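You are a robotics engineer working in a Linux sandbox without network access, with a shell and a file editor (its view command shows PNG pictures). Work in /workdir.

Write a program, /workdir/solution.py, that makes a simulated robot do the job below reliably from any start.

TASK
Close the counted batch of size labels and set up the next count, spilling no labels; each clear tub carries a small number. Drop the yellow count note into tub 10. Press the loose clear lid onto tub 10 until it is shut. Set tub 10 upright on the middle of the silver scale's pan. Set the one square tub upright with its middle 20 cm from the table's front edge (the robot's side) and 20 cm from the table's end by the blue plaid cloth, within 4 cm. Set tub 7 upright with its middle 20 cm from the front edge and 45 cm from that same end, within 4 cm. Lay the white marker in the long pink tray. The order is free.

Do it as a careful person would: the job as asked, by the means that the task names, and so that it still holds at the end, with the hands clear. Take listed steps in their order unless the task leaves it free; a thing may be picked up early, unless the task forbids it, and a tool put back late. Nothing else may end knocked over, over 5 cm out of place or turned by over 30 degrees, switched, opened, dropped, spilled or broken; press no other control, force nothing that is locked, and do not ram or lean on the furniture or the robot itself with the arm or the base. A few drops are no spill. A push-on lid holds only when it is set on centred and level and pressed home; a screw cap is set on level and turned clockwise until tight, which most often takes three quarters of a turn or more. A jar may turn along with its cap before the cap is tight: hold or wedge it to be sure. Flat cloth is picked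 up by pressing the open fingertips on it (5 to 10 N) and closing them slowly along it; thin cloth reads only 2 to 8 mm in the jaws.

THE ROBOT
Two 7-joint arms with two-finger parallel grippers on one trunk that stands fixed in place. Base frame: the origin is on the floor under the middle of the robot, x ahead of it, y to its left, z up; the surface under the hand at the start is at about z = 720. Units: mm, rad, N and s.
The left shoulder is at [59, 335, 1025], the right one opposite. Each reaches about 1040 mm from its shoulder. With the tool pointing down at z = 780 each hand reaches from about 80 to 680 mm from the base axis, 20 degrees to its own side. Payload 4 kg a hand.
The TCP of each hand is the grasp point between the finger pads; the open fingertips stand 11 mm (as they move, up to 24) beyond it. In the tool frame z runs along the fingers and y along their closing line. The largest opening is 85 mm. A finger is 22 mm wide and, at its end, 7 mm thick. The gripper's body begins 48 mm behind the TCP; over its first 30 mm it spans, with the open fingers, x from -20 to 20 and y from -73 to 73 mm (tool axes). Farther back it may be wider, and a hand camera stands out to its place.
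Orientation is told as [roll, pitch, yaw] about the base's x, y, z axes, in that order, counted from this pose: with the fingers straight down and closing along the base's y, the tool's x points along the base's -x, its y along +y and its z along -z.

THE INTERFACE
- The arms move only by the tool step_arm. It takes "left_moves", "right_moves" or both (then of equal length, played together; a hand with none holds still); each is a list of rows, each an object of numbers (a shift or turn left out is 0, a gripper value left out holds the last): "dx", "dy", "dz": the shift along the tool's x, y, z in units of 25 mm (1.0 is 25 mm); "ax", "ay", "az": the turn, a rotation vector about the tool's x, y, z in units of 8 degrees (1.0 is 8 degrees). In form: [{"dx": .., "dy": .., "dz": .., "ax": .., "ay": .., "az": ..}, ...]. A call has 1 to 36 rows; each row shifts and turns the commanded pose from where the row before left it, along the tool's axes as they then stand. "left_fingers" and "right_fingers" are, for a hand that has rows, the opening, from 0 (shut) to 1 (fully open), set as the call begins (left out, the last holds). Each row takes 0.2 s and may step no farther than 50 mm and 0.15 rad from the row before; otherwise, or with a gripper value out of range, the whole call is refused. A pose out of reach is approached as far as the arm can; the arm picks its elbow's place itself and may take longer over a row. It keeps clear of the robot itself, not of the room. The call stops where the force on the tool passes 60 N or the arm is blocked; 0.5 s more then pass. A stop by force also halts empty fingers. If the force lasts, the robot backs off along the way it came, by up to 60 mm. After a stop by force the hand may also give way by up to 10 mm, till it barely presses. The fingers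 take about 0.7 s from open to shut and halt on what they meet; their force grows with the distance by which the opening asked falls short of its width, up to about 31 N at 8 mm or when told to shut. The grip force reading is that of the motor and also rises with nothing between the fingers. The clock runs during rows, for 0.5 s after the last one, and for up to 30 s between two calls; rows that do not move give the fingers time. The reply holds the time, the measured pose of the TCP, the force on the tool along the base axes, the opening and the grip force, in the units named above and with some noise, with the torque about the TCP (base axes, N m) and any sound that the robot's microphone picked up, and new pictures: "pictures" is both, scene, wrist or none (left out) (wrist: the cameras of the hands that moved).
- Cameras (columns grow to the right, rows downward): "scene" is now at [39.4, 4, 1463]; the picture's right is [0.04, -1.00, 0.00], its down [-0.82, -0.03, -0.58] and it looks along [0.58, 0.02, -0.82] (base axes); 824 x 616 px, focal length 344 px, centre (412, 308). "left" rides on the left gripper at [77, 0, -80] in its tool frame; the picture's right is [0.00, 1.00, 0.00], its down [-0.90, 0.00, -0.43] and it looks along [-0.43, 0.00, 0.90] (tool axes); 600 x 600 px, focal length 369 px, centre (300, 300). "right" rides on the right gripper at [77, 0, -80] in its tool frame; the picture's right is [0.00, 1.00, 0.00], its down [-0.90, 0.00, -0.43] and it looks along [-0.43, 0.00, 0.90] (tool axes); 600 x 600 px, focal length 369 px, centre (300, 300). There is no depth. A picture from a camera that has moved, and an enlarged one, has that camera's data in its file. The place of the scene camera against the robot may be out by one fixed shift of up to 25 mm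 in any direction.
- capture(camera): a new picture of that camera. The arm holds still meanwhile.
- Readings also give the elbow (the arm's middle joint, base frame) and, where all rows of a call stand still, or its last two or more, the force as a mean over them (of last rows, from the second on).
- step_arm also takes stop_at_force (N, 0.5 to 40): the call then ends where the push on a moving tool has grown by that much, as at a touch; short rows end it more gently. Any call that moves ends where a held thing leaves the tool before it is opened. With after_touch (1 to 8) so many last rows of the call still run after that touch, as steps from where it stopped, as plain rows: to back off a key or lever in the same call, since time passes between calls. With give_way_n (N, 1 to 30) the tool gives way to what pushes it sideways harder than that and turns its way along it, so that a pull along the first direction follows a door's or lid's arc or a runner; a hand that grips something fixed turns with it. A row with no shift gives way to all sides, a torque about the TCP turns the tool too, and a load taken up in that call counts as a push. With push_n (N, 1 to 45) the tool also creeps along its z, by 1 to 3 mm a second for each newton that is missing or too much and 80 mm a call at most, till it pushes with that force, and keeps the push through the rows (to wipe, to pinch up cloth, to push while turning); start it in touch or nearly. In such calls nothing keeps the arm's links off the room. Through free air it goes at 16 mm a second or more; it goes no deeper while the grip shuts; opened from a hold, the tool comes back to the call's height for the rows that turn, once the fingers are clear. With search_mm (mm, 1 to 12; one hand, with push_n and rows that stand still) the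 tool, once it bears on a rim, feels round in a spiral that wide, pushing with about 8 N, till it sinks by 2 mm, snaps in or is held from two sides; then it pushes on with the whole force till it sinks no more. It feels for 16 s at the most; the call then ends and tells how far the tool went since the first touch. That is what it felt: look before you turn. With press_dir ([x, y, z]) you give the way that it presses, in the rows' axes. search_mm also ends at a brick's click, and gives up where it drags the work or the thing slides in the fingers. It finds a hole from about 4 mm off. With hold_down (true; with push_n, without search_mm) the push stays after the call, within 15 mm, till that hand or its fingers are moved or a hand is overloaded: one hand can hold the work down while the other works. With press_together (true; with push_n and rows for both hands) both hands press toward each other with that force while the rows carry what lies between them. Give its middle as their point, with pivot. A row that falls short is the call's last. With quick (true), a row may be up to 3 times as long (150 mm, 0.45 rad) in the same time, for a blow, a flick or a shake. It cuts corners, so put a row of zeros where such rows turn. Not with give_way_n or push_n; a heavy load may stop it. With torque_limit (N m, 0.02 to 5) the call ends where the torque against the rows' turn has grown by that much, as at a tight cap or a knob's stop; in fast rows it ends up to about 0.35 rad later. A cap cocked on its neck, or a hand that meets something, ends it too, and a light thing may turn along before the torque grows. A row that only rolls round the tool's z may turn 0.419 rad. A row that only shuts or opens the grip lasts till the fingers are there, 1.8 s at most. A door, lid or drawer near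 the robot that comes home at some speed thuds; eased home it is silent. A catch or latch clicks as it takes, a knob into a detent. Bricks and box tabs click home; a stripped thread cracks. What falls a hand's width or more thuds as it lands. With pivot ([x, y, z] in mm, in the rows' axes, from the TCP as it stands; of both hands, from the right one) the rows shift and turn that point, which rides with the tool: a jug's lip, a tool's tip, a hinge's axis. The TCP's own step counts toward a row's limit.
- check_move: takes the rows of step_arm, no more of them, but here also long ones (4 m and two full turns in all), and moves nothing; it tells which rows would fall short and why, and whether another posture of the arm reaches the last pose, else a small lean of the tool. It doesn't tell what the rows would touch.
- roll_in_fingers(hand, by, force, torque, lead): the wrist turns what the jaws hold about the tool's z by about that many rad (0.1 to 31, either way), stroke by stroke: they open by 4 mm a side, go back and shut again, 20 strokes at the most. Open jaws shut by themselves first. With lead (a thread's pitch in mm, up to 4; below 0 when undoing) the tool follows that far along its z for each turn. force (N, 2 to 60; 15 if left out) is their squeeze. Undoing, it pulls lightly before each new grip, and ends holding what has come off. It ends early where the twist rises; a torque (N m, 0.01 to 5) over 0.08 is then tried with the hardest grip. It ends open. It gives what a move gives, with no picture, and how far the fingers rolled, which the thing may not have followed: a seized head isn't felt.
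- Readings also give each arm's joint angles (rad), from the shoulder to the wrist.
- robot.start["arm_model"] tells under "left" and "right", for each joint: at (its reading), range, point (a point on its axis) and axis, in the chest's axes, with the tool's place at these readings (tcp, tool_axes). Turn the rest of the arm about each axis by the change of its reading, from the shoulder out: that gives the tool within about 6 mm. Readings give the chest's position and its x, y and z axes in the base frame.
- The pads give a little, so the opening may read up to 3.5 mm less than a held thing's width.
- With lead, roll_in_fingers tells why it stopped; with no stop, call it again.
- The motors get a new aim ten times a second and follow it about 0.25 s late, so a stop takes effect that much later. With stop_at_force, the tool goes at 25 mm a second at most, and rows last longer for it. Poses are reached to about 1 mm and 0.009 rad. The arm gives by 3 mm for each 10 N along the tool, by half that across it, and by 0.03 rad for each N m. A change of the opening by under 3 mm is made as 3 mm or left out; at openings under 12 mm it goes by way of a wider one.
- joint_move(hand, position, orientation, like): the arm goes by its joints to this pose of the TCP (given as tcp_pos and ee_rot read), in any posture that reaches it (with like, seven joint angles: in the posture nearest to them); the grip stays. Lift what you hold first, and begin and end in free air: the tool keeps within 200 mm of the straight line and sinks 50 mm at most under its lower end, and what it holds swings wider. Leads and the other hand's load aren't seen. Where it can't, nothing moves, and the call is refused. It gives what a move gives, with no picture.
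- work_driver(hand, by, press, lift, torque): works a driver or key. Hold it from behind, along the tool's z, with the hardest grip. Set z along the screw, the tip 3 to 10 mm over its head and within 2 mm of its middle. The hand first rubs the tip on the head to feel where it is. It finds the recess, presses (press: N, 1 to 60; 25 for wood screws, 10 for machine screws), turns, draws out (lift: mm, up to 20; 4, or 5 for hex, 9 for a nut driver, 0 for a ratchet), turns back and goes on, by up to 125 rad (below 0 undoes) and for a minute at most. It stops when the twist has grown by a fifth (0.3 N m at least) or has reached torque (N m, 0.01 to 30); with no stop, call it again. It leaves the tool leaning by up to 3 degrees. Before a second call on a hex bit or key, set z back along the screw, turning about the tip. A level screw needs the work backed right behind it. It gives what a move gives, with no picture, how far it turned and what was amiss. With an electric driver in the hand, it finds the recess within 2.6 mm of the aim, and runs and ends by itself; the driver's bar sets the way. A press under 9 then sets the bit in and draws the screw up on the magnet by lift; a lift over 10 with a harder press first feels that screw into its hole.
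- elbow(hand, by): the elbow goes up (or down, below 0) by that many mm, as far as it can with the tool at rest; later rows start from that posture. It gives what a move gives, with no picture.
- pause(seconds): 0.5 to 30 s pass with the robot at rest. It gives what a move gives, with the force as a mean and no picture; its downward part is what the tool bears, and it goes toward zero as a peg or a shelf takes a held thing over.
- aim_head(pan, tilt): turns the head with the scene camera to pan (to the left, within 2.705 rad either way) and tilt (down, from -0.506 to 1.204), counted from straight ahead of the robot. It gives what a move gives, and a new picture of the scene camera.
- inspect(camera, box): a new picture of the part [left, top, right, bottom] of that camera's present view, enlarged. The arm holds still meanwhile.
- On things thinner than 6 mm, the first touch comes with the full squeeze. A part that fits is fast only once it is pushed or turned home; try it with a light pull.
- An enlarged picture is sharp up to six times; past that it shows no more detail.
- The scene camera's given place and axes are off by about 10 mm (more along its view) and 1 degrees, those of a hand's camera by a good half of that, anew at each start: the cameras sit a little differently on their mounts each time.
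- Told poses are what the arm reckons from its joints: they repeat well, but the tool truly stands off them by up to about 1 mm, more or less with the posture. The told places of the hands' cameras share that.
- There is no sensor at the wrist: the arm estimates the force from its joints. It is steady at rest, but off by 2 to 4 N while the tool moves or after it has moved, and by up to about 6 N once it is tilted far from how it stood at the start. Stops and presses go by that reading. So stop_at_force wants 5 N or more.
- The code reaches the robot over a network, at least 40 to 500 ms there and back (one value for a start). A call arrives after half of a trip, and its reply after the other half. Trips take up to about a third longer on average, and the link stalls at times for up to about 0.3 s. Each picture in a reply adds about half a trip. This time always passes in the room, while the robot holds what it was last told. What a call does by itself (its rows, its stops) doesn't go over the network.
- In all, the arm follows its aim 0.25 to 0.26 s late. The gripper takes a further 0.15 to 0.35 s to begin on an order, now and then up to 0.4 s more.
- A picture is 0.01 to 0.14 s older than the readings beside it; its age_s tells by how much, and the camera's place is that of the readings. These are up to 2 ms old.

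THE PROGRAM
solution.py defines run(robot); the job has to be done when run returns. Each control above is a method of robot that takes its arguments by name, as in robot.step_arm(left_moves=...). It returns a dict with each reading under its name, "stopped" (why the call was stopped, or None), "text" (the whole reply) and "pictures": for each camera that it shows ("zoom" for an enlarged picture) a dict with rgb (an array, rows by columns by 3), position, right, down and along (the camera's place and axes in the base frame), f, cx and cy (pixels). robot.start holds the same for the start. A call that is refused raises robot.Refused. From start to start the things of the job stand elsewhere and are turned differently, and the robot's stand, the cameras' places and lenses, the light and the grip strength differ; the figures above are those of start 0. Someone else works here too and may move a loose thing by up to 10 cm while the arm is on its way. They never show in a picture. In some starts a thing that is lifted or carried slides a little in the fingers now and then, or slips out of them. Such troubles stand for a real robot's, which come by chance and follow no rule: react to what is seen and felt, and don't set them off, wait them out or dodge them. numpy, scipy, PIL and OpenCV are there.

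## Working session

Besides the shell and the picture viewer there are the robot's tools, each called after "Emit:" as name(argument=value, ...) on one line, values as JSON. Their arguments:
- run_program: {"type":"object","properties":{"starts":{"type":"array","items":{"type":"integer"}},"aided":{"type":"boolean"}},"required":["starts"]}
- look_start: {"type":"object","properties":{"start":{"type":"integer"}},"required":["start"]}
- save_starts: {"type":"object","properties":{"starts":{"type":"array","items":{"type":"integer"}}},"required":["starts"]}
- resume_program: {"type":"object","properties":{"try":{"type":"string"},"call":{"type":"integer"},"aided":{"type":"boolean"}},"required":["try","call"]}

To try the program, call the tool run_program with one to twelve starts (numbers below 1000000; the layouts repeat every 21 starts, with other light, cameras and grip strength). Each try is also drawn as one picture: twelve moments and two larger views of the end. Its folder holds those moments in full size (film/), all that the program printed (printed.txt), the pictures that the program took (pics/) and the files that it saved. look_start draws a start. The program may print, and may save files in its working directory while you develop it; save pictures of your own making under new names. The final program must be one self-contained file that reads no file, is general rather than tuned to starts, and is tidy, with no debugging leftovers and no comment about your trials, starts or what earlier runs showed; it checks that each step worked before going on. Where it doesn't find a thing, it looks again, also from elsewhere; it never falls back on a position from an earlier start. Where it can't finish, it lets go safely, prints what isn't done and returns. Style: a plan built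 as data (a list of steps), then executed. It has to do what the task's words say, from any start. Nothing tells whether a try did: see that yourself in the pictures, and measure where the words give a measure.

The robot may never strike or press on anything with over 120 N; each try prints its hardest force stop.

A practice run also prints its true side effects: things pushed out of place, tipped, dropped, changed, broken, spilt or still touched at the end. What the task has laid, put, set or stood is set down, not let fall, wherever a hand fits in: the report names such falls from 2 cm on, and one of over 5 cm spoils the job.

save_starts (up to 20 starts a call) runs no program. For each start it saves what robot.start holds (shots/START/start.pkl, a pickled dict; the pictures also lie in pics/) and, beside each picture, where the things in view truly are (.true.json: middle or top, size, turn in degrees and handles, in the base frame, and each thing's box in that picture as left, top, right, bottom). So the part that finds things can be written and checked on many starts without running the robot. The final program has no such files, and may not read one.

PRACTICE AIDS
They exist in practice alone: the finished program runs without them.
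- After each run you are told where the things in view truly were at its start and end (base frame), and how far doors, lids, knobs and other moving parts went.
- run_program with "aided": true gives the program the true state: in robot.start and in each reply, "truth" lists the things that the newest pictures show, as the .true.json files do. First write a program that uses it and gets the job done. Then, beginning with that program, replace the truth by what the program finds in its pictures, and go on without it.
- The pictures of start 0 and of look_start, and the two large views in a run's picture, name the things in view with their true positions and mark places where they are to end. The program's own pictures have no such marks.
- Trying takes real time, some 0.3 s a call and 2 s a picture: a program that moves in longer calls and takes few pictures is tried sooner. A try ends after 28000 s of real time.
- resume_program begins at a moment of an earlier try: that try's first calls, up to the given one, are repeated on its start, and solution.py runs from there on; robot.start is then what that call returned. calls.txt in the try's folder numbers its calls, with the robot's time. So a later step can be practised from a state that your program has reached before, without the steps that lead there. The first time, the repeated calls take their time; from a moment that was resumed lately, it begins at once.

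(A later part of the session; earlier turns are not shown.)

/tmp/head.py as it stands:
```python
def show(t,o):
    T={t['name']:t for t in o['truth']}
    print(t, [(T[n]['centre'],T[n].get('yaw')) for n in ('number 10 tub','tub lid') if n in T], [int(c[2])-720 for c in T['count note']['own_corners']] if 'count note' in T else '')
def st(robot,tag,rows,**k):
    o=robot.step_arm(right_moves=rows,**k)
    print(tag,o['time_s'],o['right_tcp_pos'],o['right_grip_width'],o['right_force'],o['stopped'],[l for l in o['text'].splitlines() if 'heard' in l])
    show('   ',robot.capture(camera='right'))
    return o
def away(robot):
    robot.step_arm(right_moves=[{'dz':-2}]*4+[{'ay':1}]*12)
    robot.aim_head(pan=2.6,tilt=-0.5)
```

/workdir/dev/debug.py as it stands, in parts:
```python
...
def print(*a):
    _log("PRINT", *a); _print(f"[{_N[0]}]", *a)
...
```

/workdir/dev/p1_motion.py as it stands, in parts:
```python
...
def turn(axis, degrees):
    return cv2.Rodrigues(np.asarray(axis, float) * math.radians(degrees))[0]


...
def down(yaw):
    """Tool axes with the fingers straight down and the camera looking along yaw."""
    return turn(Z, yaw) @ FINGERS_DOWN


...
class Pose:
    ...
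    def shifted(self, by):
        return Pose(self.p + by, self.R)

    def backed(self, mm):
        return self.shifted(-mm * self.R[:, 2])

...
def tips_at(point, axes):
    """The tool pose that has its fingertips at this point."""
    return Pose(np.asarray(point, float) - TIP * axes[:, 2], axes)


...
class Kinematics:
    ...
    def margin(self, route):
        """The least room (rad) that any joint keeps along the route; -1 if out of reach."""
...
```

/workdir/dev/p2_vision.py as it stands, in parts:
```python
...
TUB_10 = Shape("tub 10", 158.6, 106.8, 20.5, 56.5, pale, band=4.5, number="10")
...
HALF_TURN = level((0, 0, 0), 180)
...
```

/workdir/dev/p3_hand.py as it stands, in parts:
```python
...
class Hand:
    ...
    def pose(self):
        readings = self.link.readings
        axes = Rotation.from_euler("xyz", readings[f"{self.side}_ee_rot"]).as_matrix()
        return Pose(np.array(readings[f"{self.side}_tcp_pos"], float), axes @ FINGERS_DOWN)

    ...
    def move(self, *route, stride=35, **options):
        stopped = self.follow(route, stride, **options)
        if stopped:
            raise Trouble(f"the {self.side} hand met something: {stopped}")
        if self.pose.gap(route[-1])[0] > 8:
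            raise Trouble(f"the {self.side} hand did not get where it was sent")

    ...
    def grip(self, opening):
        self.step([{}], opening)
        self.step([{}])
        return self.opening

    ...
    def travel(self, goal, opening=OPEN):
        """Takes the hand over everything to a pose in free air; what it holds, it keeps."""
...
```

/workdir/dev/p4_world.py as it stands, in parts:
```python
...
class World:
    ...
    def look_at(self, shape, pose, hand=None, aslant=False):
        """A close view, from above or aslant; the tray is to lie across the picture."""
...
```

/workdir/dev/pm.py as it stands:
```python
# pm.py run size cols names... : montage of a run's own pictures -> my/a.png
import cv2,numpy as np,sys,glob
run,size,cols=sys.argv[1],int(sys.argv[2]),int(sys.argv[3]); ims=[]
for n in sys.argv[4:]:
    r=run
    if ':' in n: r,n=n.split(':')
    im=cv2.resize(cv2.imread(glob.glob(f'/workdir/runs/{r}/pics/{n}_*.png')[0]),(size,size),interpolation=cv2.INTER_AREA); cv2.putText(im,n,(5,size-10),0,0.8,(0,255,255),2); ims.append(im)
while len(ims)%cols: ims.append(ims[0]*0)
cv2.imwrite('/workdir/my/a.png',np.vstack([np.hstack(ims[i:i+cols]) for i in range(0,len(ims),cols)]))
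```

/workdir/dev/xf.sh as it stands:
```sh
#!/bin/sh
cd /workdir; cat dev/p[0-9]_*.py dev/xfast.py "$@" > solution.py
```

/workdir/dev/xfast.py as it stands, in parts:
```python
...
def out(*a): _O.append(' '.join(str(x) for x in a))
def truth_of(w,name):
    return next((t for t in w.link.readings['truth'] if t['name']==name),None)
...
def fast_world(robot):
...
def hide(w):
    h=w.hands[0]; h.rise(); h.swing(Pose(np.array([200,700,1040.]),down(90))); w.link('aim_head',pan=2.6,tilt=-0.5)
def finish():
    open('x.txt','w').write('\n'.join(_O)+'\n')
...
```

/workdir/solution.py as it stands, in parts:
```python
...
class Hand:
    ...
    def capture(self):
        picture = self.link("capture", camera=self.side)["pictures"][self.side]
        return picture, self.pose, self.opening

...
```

```bash
cd /workdir && for r in runs/070_*; do echo "== $r"; cat $r/x.txt; done
```

```text
== runs/070_start0
held -23,1,-9 -23,1,35 23,0,35 23,0,-9
  low2 t58 [0. 0.] 0 72,22,69 67,22,26 68,-24,26 73,-24,70
  wait t64 [16.  4.] 6 70,24,48 63,24,4 63,-22,4 70,-22,48
  drift 3/15 18/19 12/17 13/17 1/16 1/16 0/16 -2/16
  end t133 [63. 14.] 10 70,23,48 64,23,4 61,-22,4 68,-23,48
== runs/070_start12
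held -22,1,-9 -23,2,35 23,0,35 23,0,-9
  low0 t54 [0. 0.] 0 72,-23,70 68,-23,26 68,23,26 72,24,69
  wait t60 [0. 0.] 0 71,-28,48 65,-28,4 65,17,4 71,17,48
  drift 2/15 SELF(-5,-35) -34/73 SELF(-52,-37) -45/40 4/10 SELF(-4,7) 5/10 SELF(-3,-4) -2/11 SELF(-1,2) 3/8 SELF(-3,-5) 4/11 SELF(-3,5)
  end t120 [-187.9  -62.6] 17 -74,28,17 -55,29,-23 -54,-17,-23 -73,-18,17
== runs/070_start18
held -20,0,-12 -27,2,32 18,1,38 25,0,-5
  low0 t50 [0. 0.] 0 72,-20,73 69,-28,29 67,19,22 71,25,65
  wait t55 [0. 0.] 0 71,-24,48 65,-23,4 64,23,4 71,22,48
  drift -0/16 -0/17 -3/16 0/15 -0/16 2/15 0/17 -4/16
  end t111 [-7.8  3.4] -16 72,-26,48 64,-25,4 65,20,4 71,21,48
== runs/070_start3
held -21,0,-11 -21,1,33 24,1,34 25,-1,-10
  low2 t51 [0. 0.] 0 73,-22,72 69,-22,28 68,24,28 73,25,72
  wait t57 [0. 0.] 0 71,-19,48 64,-19,4 65,27,4 72,27,48
  drift -4/16 2/16 -2/16 4/16 1/15 3/17 2/16 2/16
  end t119 [3.6 4.4] 21 71,-19,48 65,-19,4 64,27,4 72,27,48
== runs/070_start6
held -23,0,-10 -22,3,34 24,1,33 23,0,-11
  low0 t59 [0. 0.] 0 73,-23,71 68,-24,28 68,23,28 73,22,71
  wait t66 [51.4 16.2] 20 28,-20,30 65,-21,6 64,25,4 27,26,27
  drift 1/16 1/15 -2/17 -6/17 -2/15 1/16 -3/16 1/16
  end t136 [39.1 12.7] 18 29,-21,32 65,-22,6 65,23,4 29,24,30
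== runs/070_start9
held -23,0,-11 -23,1,33 23,0,33 23,-1,-11
  low0 t55 [0. 0.] 0 73,-23,71 69,-23,27 68,22,27 72,23,71
  wait t61 [0. 0.] 0 71,-24,48 64,-25,4 65,22,4 71,21,48
  drift 5/15 6/15 5/15 9/16 7/15 6/16 2/15 3/15
  end t121 [48.  -2.4] -4 70,-24,48 62,-23,4 64,22,4 71,22,48
```

```bash
cd /workdir && cat > dev/y3.py <<'E'
def tilt_pose(end,deg,lift=2):
    # end: tub frame at floor level, +x = the held end; pivot at the far bottom edge
    piv=np.array([-66,0,0]); R=turn(Y,-deg)
    return end@Pose(piv-R@piv+lift*Z*(deg>0),R)
def run(robot):
    try:
        w=fast_world(robot); h=w.hands[0]; tub=w.where[TUB_10]; opts=[]
        for e,flip in product((tub,tub@HALF_TURN),(90,-90)):
            end=e.shifted(-56.5*Z); axes=turn(Y,11)@down(flip)
            hold=tips_at(np.array([76.3,0,56.5])+19.5*axes[:,2],axes)
            route=[(end@hold).backed(100),end@hold,tilt_pose(end,45)@hold]
            opts.append((h.arm.margin(route),end,hold))
        m,end,hold=max(opts,key=lambda o:o[0]); out('margin',m)
        h.travel((end@hold).backed(100),28); h.move((end@hold).backed(35)); h.move(end@hold,stride=10); out('w',h.grip(0))
        prev=0
        for deg in (20,26,32,38,44):
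            h.move(*[tilt_pose(end,d)@hold for d in np.linspace(prev,deg,4)[1:]],stride=10); prev=deg
            w.link('pause',seconds=1); w.link('capture',camera='left'); out(deg,truth_of(w,'number 10 tub') and truth_of(w,'number 10 tub')['tilt'])
        h.move(*[tilt_pose(end,d)@hold for d in np.linspace(prev,0,10)[1:]],stride=10)
        h.grip(28); h.move(h.pose.backed(40)); w.look_at(TUB_10,tub,h); hide(w)
    finally: finish()
E
dev/xf.sh dev/y3.py
```

```text
(no output)
```

Emit:
run_program(starts=[0], aided=true)

```text
start 0: the program ran to its end; ended at 59 s after 33 calls; force stops 0; side effects: none; picture: runs/071_start0/film.png
truly, at the start (base frame, mm): count note middle [490.0, 260.0, 721.0], its own corners [[461.0, 273.0, 722.0], [476.0, 232.0, 722.0], [519.0, 247.0, 720.0], [504.0, 288.0, 720.0]], 100% lying open; number 10 tub middle [490.0, 40.0, 749.0], turned -90.0 degrees; kitchen scale pan top [438.0, -300.0, 738.0], turned -90.0 degrees; marker pen middle [684.0, 8.0, 727.0], turned -37.0 degrees; pen tray top [575.0, -299.0, 724.0], turned 92.0 degrees; number 7 tub middle [778.0, -84.0, 742.0], turned -101.0 degrees; square number 8 tub middle [700.0, 206.0, 756.0], turned -90.0 degrees; xxxl size label middle [642.0, 182.0, 728.0], its own corners [[648.0, 194.0, 730.0], [636.0, 193.0, 725.0], [635.0, 170.0, 726.0], [648.0, 170.0, 733.0]], 100% lying open; xxxl size label middle [648.0, 174.0, 729.0], its own corners [[644.0, 187.0, 727.0], [657.0, 185.0, 731.0], [653.0, 161.0, 731.0], [640.0, 163.0, 728.0]], 100% lying open; xxxl size label middle [649.0, 176.0, 728.0], its own corners [[659.0, 167.0, 730.0], [662.0, 181.0, 730.0], [640.0, 185.0, 725.0], [637.0, 172.0, 725.0]], 100% lying open; xxxl size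 label middle [650.0, 214.0, 729.0], its own corners [[659.0, 224.0, 730.0], [645.0, 227.0, 729.0], [641.0, 203.0, 728.0], [654.0, 201.0, 730.0]], 100% lying open; xxl size label middle [651.0, 198.0, 727.0], its own corners [[653.0, 184.0, 726.0], [640.0, 190.0, 725.0], [649.0, 212.0, 728.0], [662.0, 206.0, 728.0]], 100% lying open; xxxl size label middle [657.0, 208.0, 731.0], its own corners [[649.0, 197.0, 732.0], [643.0, 209.0, 732.0], [665.0, 219.0, 730.0], [671.0, 206.0, 730.0]], 100% lying open; xxxl size label middle [661.0, 207.0, 732.0], its own corners [[648.0, 205.0, 733.0], [657.0, 194.0, 734.0], [675.0, 210.0, 730.0], [665.0, 221.0, 731.0]], 100% lying open; xxxl size label middle [656.0, 165.0, 727.0], its own corners [[665.0, 175.0, 728.0], [652.0, 178.0, 726.0], [647.0, 155.0, 726.0], [660.0, 152.0, 727.0]], 100% lying open; xxxl size label middle [659.0, 199.0, 729.0], its own corners [[661.0, 185.0, 729.0], [649.0, 190.0, 729.0], [657.0, 213.0, 729.0], [670.0, 207.0, 729.0]], 100% lying open
truly, at the end (base frame, mm): count note middle [490.0, 260.0, 721.0], its own corners [[461.0, 273.0, 722.0], [476.0, 232.0, 722.0], [519.0, 247.0, 720.0], [504.0, 288.0, 720.0]], 100% lying open; number 10 tub middle [493.0, 41.0, 749.0], turned -90.0 degrees; marker pen middle [684.0, 8.0, 727.0], turned -37.0 degrees; square number 8 tub middle [700.0, 206.0, 756.0], turned -90.0 degrees; kitchen scale tare button middle [334.0, -355.0, 739.0], slid to -0.0 (shut 0.0, open 2.0); count slip middle [580.0, -481.0, 724.0], its own corners [[592.0, -489.0, 725.0], [586.0, -468.0, 725.0], [569.0, -473.0, 725.0], [575.0, -494.0, 725.0]], 100% lying open; kitchen scale middle [420.0, -300.0, 729.0], turned -90.0 degrees; filled mailing bag middle [670.0, -413.0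, 765.0]; long pink tray middle [575.0, -299.0, 725.0], turned 92.0 degrees
truly, parts that move: kitchen scale tare button slides from 0 (shut) to 2 (open) mm: -0 at the start, -0 to -0 on the way, -0 at the end
```

```bash
cd /workdir && r=$(basename runs/071_*); cat runs/$r/x.txt; python3 dev/pm.py $r 460 3 $(ls runs/$r/pics | grep 'left.png' | grep -v ^000 | cut -c1-3)
```

```text
margin 0.4766657934129791
w 6.8
20 20
26 26
32 32
38 38
44 44
```

View /workdir/my/a.png

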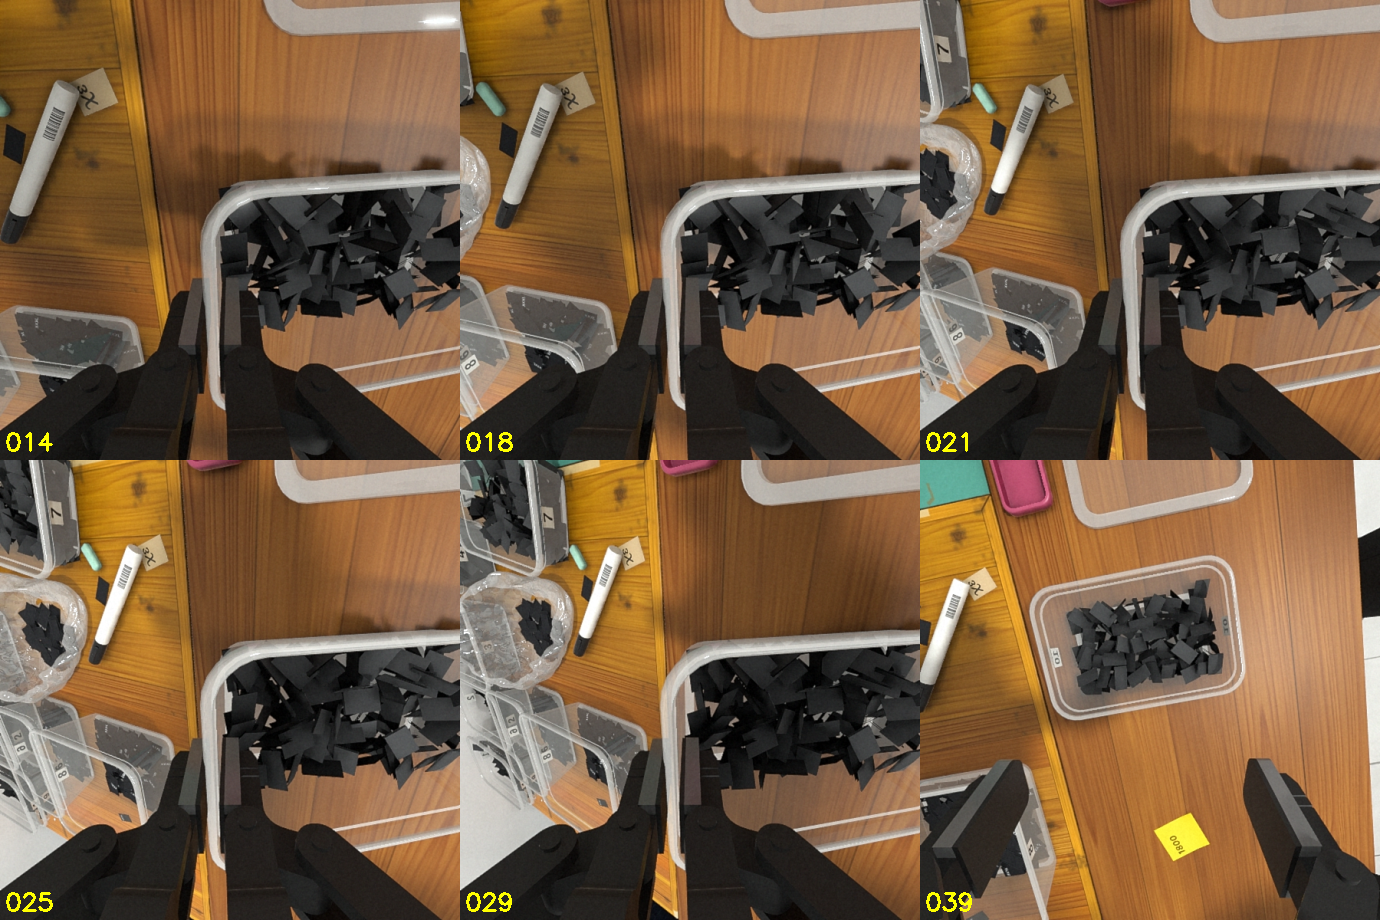

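```bash
cd /workdir && cat /tmp/head.py > solution.py; cat >> solution.py <<'E'
def run(robot):
    print(robot.start['right_tcp_pos'],robot.start['right_grip_width'])
    for f in (15,30,38):
        o=st(robot,f,[{}]*5,push_n=f)
        if 'snap' in o['text']: break
    z=o['right_tcp_pos'][2]
    st(robot,'lift',[{'dz':-0.4}]*3)
    st(robot,'down',[{'dz':0.1}]*12,stop_at_force=5)
    o=robot.pause(seconds=4); show(o['time_s'],robot.capture(camera='right'))
    st(robot,'open',[{}],right_fingers=24/85)
    for k in range(3):
        o=robot.pause(seconds=2); show(o['time_s'],robot.capture(camera='right'))
    st(robot,'up',[{'dz':-0.4}]*3)
    for k in range(3):
        o=robot.pause(seconds=2); show(o['time_s'],robot.capture(camera='right'))
    away(robot)
E
```

```text
(no output)
```

Emit:
resume_program(try="061_start8409", call=144, aided=true)

```text
start 8409: the program ran to its end; ended at 344 s after 30 calls; force stops 0; side effects: label xxxl on the floor; label xxxl on the floor; label xxxl on the floor; label xxxl on the floor; label xxxl on the floor; label xxxl on the floor; picture: runs/072_start8409/film.png
truly, at the start (base frame, mm): count note middle [540.0, 210.0, 721.0], its own corners [[511.0, 223.0, 722.0], [526.0, 182.0, 722.0], [569.0, 197.0, 720.0], [554.0, 238.0, 720.0]], 100% lying open; number 10 tub middle [507.0, -11.0, 749.0], turned 4.0 degrees; kitchen scale pan top [488.0, -350.0, 738.0], turned -90.0 degrees; marker pen middle [734.0, -42.0, 727.0], turned -37.0 degrees; pen tray top [625.0, -285.0, 724.0], turned -90.0 degrees; number 7 tub middle [828.0, -134.0, 742.0], turned -101.0 degrees; square number 8 tub middle [750.0, 156.0, 756.0], turned -90.0 degrees; tub lid middle [500.0, -170.0, 723.0],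 turned -90.0 degrees; kitchen scale middle [470.0, -350.0, 729.0], turned -90.0 degrees; kitchen scale tare button middle [384.0, -405.0, 739.0], slid to -0.0 (shut 0.0, open 2.0); xxxl size label middle [692.0, 132.0, 728.0], its own corners [[698.0, 144.0, 730.0], [686.0, 143.0, 725.0], [685.0, 120.0, 726.0], [698.0, 120.0, 733.0]], 100% lying open; xxxl size label middle [700.0, 164.0, 729.0], its own corners [[709.0, 174.0, 730.0], [695.0, 177.0, 729.0], [691.0, 153.0, 728.0], [704.0, 151.0, 730.0]], 100% lying open; xxxl size label middle [697.0, 193.0, 727.0], its own corners [[703.0, 206.0, 725.0], [689.0, 204.0, 725.0], [692.0, 180.0, 727.0], [706.0, 182.0, 728.0]], 100% lying open; xxxl size label middle [698.0, 124.0, 729.0], its own corners [[694.0, 137.0, 727.0], [707.0, 135.0, 731.0], [703.0, 111.0, 731.0], [690.0, 113.0, 728.0]], 100% lying open; xxxl size label middle [705.0, 186.0, 730.0], its own corners [[709.0, 172.0, 731.0], [718.0, 182.0, 733.0], [702.0, 199.0, 728.0], [692.0, 189.0, 728.0]], 100% lying open; xxl size label middle [701.0, 148.0, 727.0], its own corners [[703.0, 134.0, 726.0], [690.0, 140.0, 725.0], [699.0, 162.0, 728.0], [712.0, 156.0, 728.0]], 100% lying open
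truly, at the end (base frame, mm): 
truly, parts that move: kitchen scale tare button slides from 0 (shut) to 2 (open) mm: -0 at the start, -0 to -0 on the way, -0 at the end
[457.1, -15.4, 801.1] 12.2
15 301.1 [458.2, -14.4, 798.8] 12.2 [-3.5, -3.0, 14.2] None []
    [([507.0, -12.0, 749.0], 3.0), ([507.0, -11.0, 778.0], -177.0)] [29, 25, 11, 16]
30 303.1 [459.1, -13.6, 798.4] 12.2 [-5.8, -4.9, 28.1] None []
    [([508.0, -11.0, 749.0], 3.0), ([508.0, -11.0, 778.0], -177.0)] [26, 26, 16, 16]
38 305.2 [460.1, -13.0, 798.1] 12.2 [-6.9, -5.5, 36.9] None []
    [([509.0, -10.0, 749.0], 3.0), ([509.0, -10.0, 778.0], -177.0)] [28, 25, 13, 16]
lift 306.8 [456.9, -15.4, 806.9] 12.2 [-0.7, -0.3, -0.4] None []
    [([585.0, 5.0, 749.0], 10.0), ([506.0, -12.0, 785.0], -177.0)] [26, 25, 15, 16]
down 310.2 [456.7, -15.8, 776.4] 12.2 [-0.7, -1.1, 1.3] None ['heard: thud, thud, thud, thud']
    [([802.0, 518.0, 33.0], -26.0), ([505.0, -13.0, 754.0], -177.0)] [-710, -708, -707, -709]
315.3 [([802.0, 518.0, 33.0], -26.0), ([506.0, -13.0, 755.0], -177.0)] [-713, -710, -699, -702]
open 316.9 [456.7, -15.8, 776.8] 23.9 [-0.5, -1.0, 1.4] None []
    [([802.0, 518.0, 33.0], -26.0), ([503.0, -13.0, 723.0], -176.0)] [-713, -710, -699, -702]
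319.9 [([802.0, 518.0, 33.0], -26.0), ([503.0, -13.0, 723.0], -176.0)] [-713, -710, -699, -702]
323.0 [([802.0, 518.0, 33.0], -26.0), ([503.0, -13.0, 723.0], -176.0)] [-713, -710, -699, -702]
326.0 [([802.0, 518.0, 33.0], -26.0), ([503.0, -13.0, 723.0], -176.0)] [-713, -710, -699, -702]
up 327.7 [457.2, -15.4, 807.1] 23.9 [-0.4, -1.4, -0.8] None []
    [([802.0, 518.0, 33.0], -26.0), ([503.0, -13.0, 723.0], -176.0)] [-713, -710, -699, -702]
330.7 [([802.0, 518.0, 33.0], -26.0), ([503.0, -13.0, 723.0], -176.0)] [-713, -710, -699, -702]
333.8 [([802.0, 518.0, 33.0], -26.0), ([503.0, -13.0, 723.0], -176.0)] [-713, -710, -699, -702]
336.8 [([802.0, 518.0, 33.0], -26.0), ([503.0, -13.0, 723.0], -176.0)] [-713, -710, -699, -702]
```

```bash
cd /workdir && cat /tmp/head.py > solution.py; cat >> solution.py <<'E'
def run(robot):
    for k in range(3):
        o=robot.pause(seconds=3); show(o['time_s'],robot.capture(camera='right'))
    for j in range(3):
        st(robot,'off',[{'dy':0.08}]*2)
        o=robot.pause(seconds=4); show(o['time_s'],robot.capture(camera='right'))
    st(robot,'up',[{'dz':-0.4}]*3)
    for k in range(2):
        o=robot.pause(seconds=2); show(o['time_s'],robot.capture(camera='right'))
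    away(robot)
E
```

```text
(no output)
```

Emit:
resume_program(try="061_start8409", call=145, aided=true)

```text
start 8409: the program ran to its end; ended at 347 s after 26 calls; force stops 0; side effects: none; picture: runs/073_start8409/film.png
truly, at the start (base frame, mm): count note middle [540.0, 210.0, 721.0], its own corners [[511.0, 223.0, 722.0], [526.0, 182.0, 722.0], [569.0, 197.0, 720.0], [554.0, 238.0, 720.0]], 100% lying open; number 10 tub middle [507.0, -11.0, 749.0], turned 4.0 degrees; kitchen scale pan top [488.0, -350.0, 738.0], turned -90.0 degrees; marker pen middle [734.0, -42.0, 727.0], turned -37.0 degrees; pen tray top [625.0, -285.0, 724.0], turned -90.0 degrees; number 7 tub middle [828.0, -134.0, 742.0], turned -101.0 degrees; square number 8 tub middle [750.0, 156.0, 756.0], turned -90.0 degrees; tub lid middle [500.0, -170.0, 723.0], turned -90.0 degrees; kitchen scale middle [470.0, -350.0, 729.0], turned -90.0 degrees; kitchen scale tare button middle [384.0, -405.0, 739.0], slid to -0.0 (shut 0.0, open 2.0); xxxl size label middle [692.0, 132.0, 728.0], its own corners [[698.0, 144.0, 730.0], [686.0, 143.0, 725.0], [685.0, 120.0, 726.0], [698.0, 120.0, 733.0]], 100% lying open; xxxl size label middle [700.0, 164.0, 729.0], its own corners [[709.0, 174.0, 730.0], [695.0, 177.0, 729.0], [691.0, 153.0, 728.0], [704.0, 151.0, 730.0]], 100% lying open; xxxl size label middle [697.0, 193.0, 727.0], its own corners [[703.0, 206.0, 725.0], [689.0, 204.0, 725.0], [692.0, 180.0, 727.0], [706.0, 182.0, 728.0]], 100% lying open; xxxl size label middle [698.0, 124.0, 729.0], its own corners [[694.0, 137.0, 727.0], [707.0, 135.0, 731.0], [703.0, 111.0, 731.0], [690.0, 113.0, 728.0]], 100% lying open; xxxl size label middle [705.0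, 186.0, 730.0], its own corners [[709.0, 172.0, 731.0], [718.0, 182.0, 733.0], [702.0, 199.0, 728.0], [692.0, 189.0, 728.0]], 100% lying open; xxl size label middle [701.0, 148.0, 727.0], its own corners [[703.0, 134.0, 726.0], [690.0, 140.0, 725.0], [699.0, 162.0, 728.0], [712.0, 156.0, 728.0]], 100% lying open
truly, at the end (base frame, mm): square number 8 tub middle [750.0, 156.0, 756.0], turned -90.0 degrees; xxxl size label middle [735.0, 186.0, 731.0], its own corners [[721.0, 187.0, 731.0], [729.0, 199.0, 732.0], [749.0, 185.0, 731.0], [741.0, 174.0, 730.0]], 100% lying open; xxxl size label middle [726.0, 197.0, 730.0], its own corners [[740.0, 196.0, 730.0], [732.0, 184.0, 729.0], [712.0, 198.0, 731.0], [721.0, 209.0, 732.0]], 100% lying open
truly, parts that move: kitchen scale tare button slides from 0 (shut) to 2 (open) mm: -0 at the start, -0 to -0 on the way, -0 at the end
304.6 [([512.0, -12.0, 749.0], 4.0), ([512.0, -12.0, 778.0], -177.0)] [27, 24, 13, 16]
308.7 [([512.0, -12.0, 749.0], 4.0), ([512.0, -12.0, 778.0], -177.0)] [27, 24, 13, 16]
312.7 [([512.0, -12.0, 749.0], 4.0), ([512.0, -12.0, 778.0], -177.0)] [27, 24, 13, 16]
off 314.1 [460.8, -15.4, 801.0] 23.9 [-1.2, -1.5, -1.0] None []
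    [([512.0, -12.0, 749.0], 4.0), ([512.0, -12.0, 778.0], -177.0)] [27, 24, 13, 16]
319.1 [([512.0, -12.0, 749.0], 4.0), ([512.0, -12.0, 778.0], -177.0)] [27, 24, 13, 16]
off 320.6 [465.4, -15.2, 801.4] 23.9 [-1.6, -1.7, -1.0] None []
    [([512.0, -12.0, 749.0], 4.0), ([512.0, -12.0, 778.0], -177.0)] [27, 24, 13, 16]
325.6 [([512.0, -12.0, 749.0], 4.0), ([512.0, -12.0, 778.0], -177.0)] [27, 24, 13, 16]
off 327.0 [468.8, -15.3, 801.5] 23.9 [-1.3, -1.9, -0.6] None []
    [([512.0, -12.0, 749.0], 4.0), ([512.0, -12.0, 778.0], -177.0)] [27, 24, 13, 16]
332.1 [([512.0, -12.0, 749.0], 4.0), ([512.0, -12.0, 778.0], -177.0)] [27, 24, 13, 16]
up 333.8 [469.6, -15.6, 831.9] 23.9 [-0.4, -0.9, -0.2] None []
    [([512.0, -12.0, 749.0], 4.0), ([512.0, -12.0, 778.0], -177.0)] [27, 24, 13, 16]
336.8 [([512.0, -12.0, 749.0], 4.0), ([512.0, -12.0, 778.0], -177.0)] [27, 24, 13, 16]
339.8 [([512.0, -12.0, 749.0], 4.0), ([512.0, -12.0, 778.0], -177.0)] [27, 24, 13, 16]
```

```bash
cd /workdir; ls; ls dev; wc -l dev/p*.py; cat dev/build.sh; cat dev/p1*.py
```

```text
dev
my
pics
runs
shots
solution.py
start0
summ.py
base.py
build.sh
c1.py
c2.py
c3.py
c4.py
c5.py
c6.py
cands.pkl
cands2.pkl
debug.py
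dims.py
e.py
e1.py
e2.py
e3.py
e4.py
e5.py
e6.py
e7.py
ed.py
final_v1.py
k1.py
kin.py
lg.sh
lib.py
mk.sh
mont.py
mounts.pkl
p1_motion.py
p2_vision.py
p3_hand.py
p4_world.py
p5_job.py
pm.py
q1.py
q10.py
q11.py
q12.py
q13.py
q14.py
q15.py
q16.py
q17.py
q18.py
q19.py
q2.py
q20.py
q21.py
q22.py
q23.py
q3.py
q4.py
q5.py
q6.py
q7.py
q8.py
q9.py
show.py
shut.pkl
sm.py
t1.py
t2.py
v1.py
v2.py
v3.py
x1.py
x2.py
xa.py
xb.py
xd.sh
xdata.py
xdrop.py
xf.sh
xfast.py
xlib.py
xp.sh
xr.sh
xs.py
xt.py
y0.py
y1.py
y2.py
y3.py
  202 dev/p1_motion.py
  429 dev/p2_vision.py
  190 dev/p3_hand.py
  254 dev/p4_world.py
  497 dev/p5_job.py
    9 dev/pm.py
 1581 total
#!/bin/sh
# build.sh [extra files...]: parts + extras -> solution.py
cd /workdir; cat dev/p[0-9]_*.py "$@" > solution.py; python3 -m pyflakes solution.py 2>/dev/null | head; python3 -c "import ast;ast.parse(open('solution.py').read())"; wc -l solution.py
"""Closes the counted batch of size labels in tub 10 and sets up the next count.

The hand cameras survey the table, which also calibrates them, and things are found by their
outlines. The job is the list PLAN at the end of this file: each of its steps has a check that
looks whether its aim holds, and an act that is repeated until it does. Units: mm, degrees, N.
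"""
import math
from dataclasses import dataclass, replace
from functools import cache
from itertools import combinations, product

import cv2
import numpy as np
from scipy.optimize import least_squares
from scipy.spatial.distance import cdist
from scipy.spatial.transform import Rotation

X, Y, Z = np.eye(3)
TABLE_Z = 720.0
WORK_MIDDLE, WORK_REACH = np.array([620.0, 0.0, TABLE_Z]), (360, 600)
TRAVEL_Z = 900.0            # the TCP crosses the table at this height or above
TIP = 24.3                  # nearly shut fingertips stand this far beyond the TCP
OPEN = 85.0
FINGERS_DOWN = np.diag([-1.0, 1.0, -1.0])


class Trouble(Exception):
    """A step did not go as meant; the text says what was seen or felt."""


class Blocked(Trouble):
    """A trouble that trying again at once would not mend."""


# ---------------------------------------------------------------- geometry

def turn(axis, degrees):
    return cv2.Rodrigues(np.asarray(axis, float) * math.radians(degrees))[0]


def rotvec(matrix):
    return Rotation.from_matrix(matrix).as_rotvec()


def heading(degrees):
    return turn(Z, degrees) @ X


def bearing(vector):
    return math.degrees(math.atan2(vector[1], vector[0]))


def wrap(degrees, period=360.0):
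    return (degrees + period / 2) % period - period / 2


def norm(vector):
    return float(np.linalg.norm(vector))


def at_height(point, z):
    return np.array([point[0], point[1], z], float)


def down(yaw):
    """Tool axes with the fingers straight down and the camera looking along yaw."""
    return turn(Z, yaw) @ FINGERS_DOWN


@dataclass
class Pose:
    p: np.ndarray
    R: np.ndarray

    def __matmul__(self, other):
        return Pose(self.p + self.R @ other.p, self.R @ other.R)

    def inverse(self):
        return Pose(-self.R.T @ self.p, self.R.T)

    def apply(self, points):
        return np.asarray(points, float) @ self.R.T + self.p

    def shifted(self, by):
        return Pose(self.p + by, self.R)

    def backed(self, mm):
        return self.shifted(-mm * self.R[:, 2])

    def toward(self, other, part):
        swing = Rotation.from_rotvec(part * rotvec(self.R.T @ other.R)).as_matrix()
        return Pose(self.p + part * (other.p - self.p), self.R @ swing)

    def gap(self, other):
        """Distance in mm and angle in degrees to another pose."""
        return norm(other.p - self.p), math.degrees(norm(rotvec(self.R.T @ other.R)))

    @property
    def yaw(self):
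        return bearing(self.R[:, 0])

    @property
    def facing(self):
        """For a tool: the way that its camera looks."""
        return bearing(-self.R[:, 0])

    @property
    def tilt(self):
        return math.degrees(math.acos(min(1.0, abs(self.R[2, 2]))))


def level(point, yaw):
    return Pose(np.asarray(point, float), turn(Z, yaw))


def tips_at(point, axes):
    """The tool pose that has its fingertips at this point."""
    return Pose(np.asarray(point, float) - TIP * axes[:, 2], axes)


# ---------------------------------------------------------------- the arms

class Kinematics:
    """The arm as robot.start describes it, to choose postures and grips within reach."""

    EASY = np.array([0.0, 0.8, -0.7, 1.6, 0.6, 1.0, 0.0])

    def __init__(self, start, side):
        model = start["arm_model"][side]
        chest = Pose(np.array(start["chest position"]), np.array(start["chest axes"]).T)
        self.zero = np.array(model["at"])
        self.low, self.high = np.array(model["range"]).T
        self.points = chest.apply(model["point"])
        self.axes = np.array(model["axis"]) @ chest.R.T
        self.axes /= np.linalg.norm(self.axes, axis=1, keepdims=True)
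        self.tool = chest @ Pose(np.array(model["tcp"]), np.array(model["tool_axes"]).T)

    def forward(self, joints):
        frame, points, axes = Pose(np.zeros(3), np.eye(3)), [], []
        for point, axis, angle in zip(self.points, self.axes, joints - self.zero):
            points.append(frame.apply(point))
            axes.append(frame.R @ axis)
            spin = cv2.Rodrigues(axis * angle)[0]
            frame = frame @ Pose(point - spin @ point, spin)
        return frame @ self.tool, np.array(points), np.array(axes)

    def solve(self, goal, joints, rounds, ease=0.0):
        """Joint angles for the pose, or None; ease draws the elbow toward an easy posture."""
        joints = np.array(joints, float)
        for k in range(rounds):
            tool, points, axes = self.forward(joints)
            error = np.r_[(goal.p - tool.p) / 300, rotvec(goal.R @ tool.R.T)]
            easing = ease if k < rounds - 5 else 0.0
            if norm(error) < 3e-3 and not easing:
                return joints
            jacobian = np.vstack([np.cross(axes, tool.p - points).T / 300, axes.T])
            inverse = jacobian.T @ np.linalg.inv(jacobian @ jacobian.T + 3e-4 * np.eye(6))
            pull = easing * (self.EASY - joints) * [0, 0.5, 1, 0, 0.2, 0, 0]
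            step = inverse @ error + (np.eye(7) - inverse @ jacobian) @ pull
            joints += step * min(1.0, 0.4 / max(abs(step).max(), 1e-9))
        return None

    def posture(self, goal):
        """The elbow-up posture for a pose, or None."""
        seed = self.EASY.copy()
        tool, _, axes = self.forward(seed)
        seed[6] = math.radians(wrap(goal.yaw - tool.yaw)) * np.sign(axes[6, 2])
        joints = self.solve(goal, seed, 24, ease=0.7)
        if joints is not None:
            joints[6] = wrap(joints[6], 2 * math.pi)
        return joints

    def margin(self, route):
        """The least room (rad) that any joint keeps along the route; -1 if out of reach."""
        joints = self.posture(route[0])
        least = 1.0
        for a, b in zip(route, route[1:] or route):
            mm, degrees = a.gap(b)
            count = math.ceil(max(mm / 60, degrees / 20, 1))
            for k in range(count + 1):
                if joints is not None:
                    joints = self.solve(a.toward(b, k / count), joints, 10)
                if joints is None:
                    return -1.0
                room = np.minimum(joints - self.low, self.high - joints)
                least = min(least, room.min(), joints[3] - 0.35)
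        return least


class Link:
    """The robot's controls, with the newest readings and all sounds kept."""

    def __init__(self, robot):
        self.robot = robot
        self.readings = dict(robot.start)
        self.heard = ""

    def __call__(self, control, **arguments):
        reply = getattr(self.robot, control)(**arguments)
        self.readings.update(reply)
        self.heard += "".join(line for line in reply["text"].splitlines() if "heard" in line)
        return reply
```

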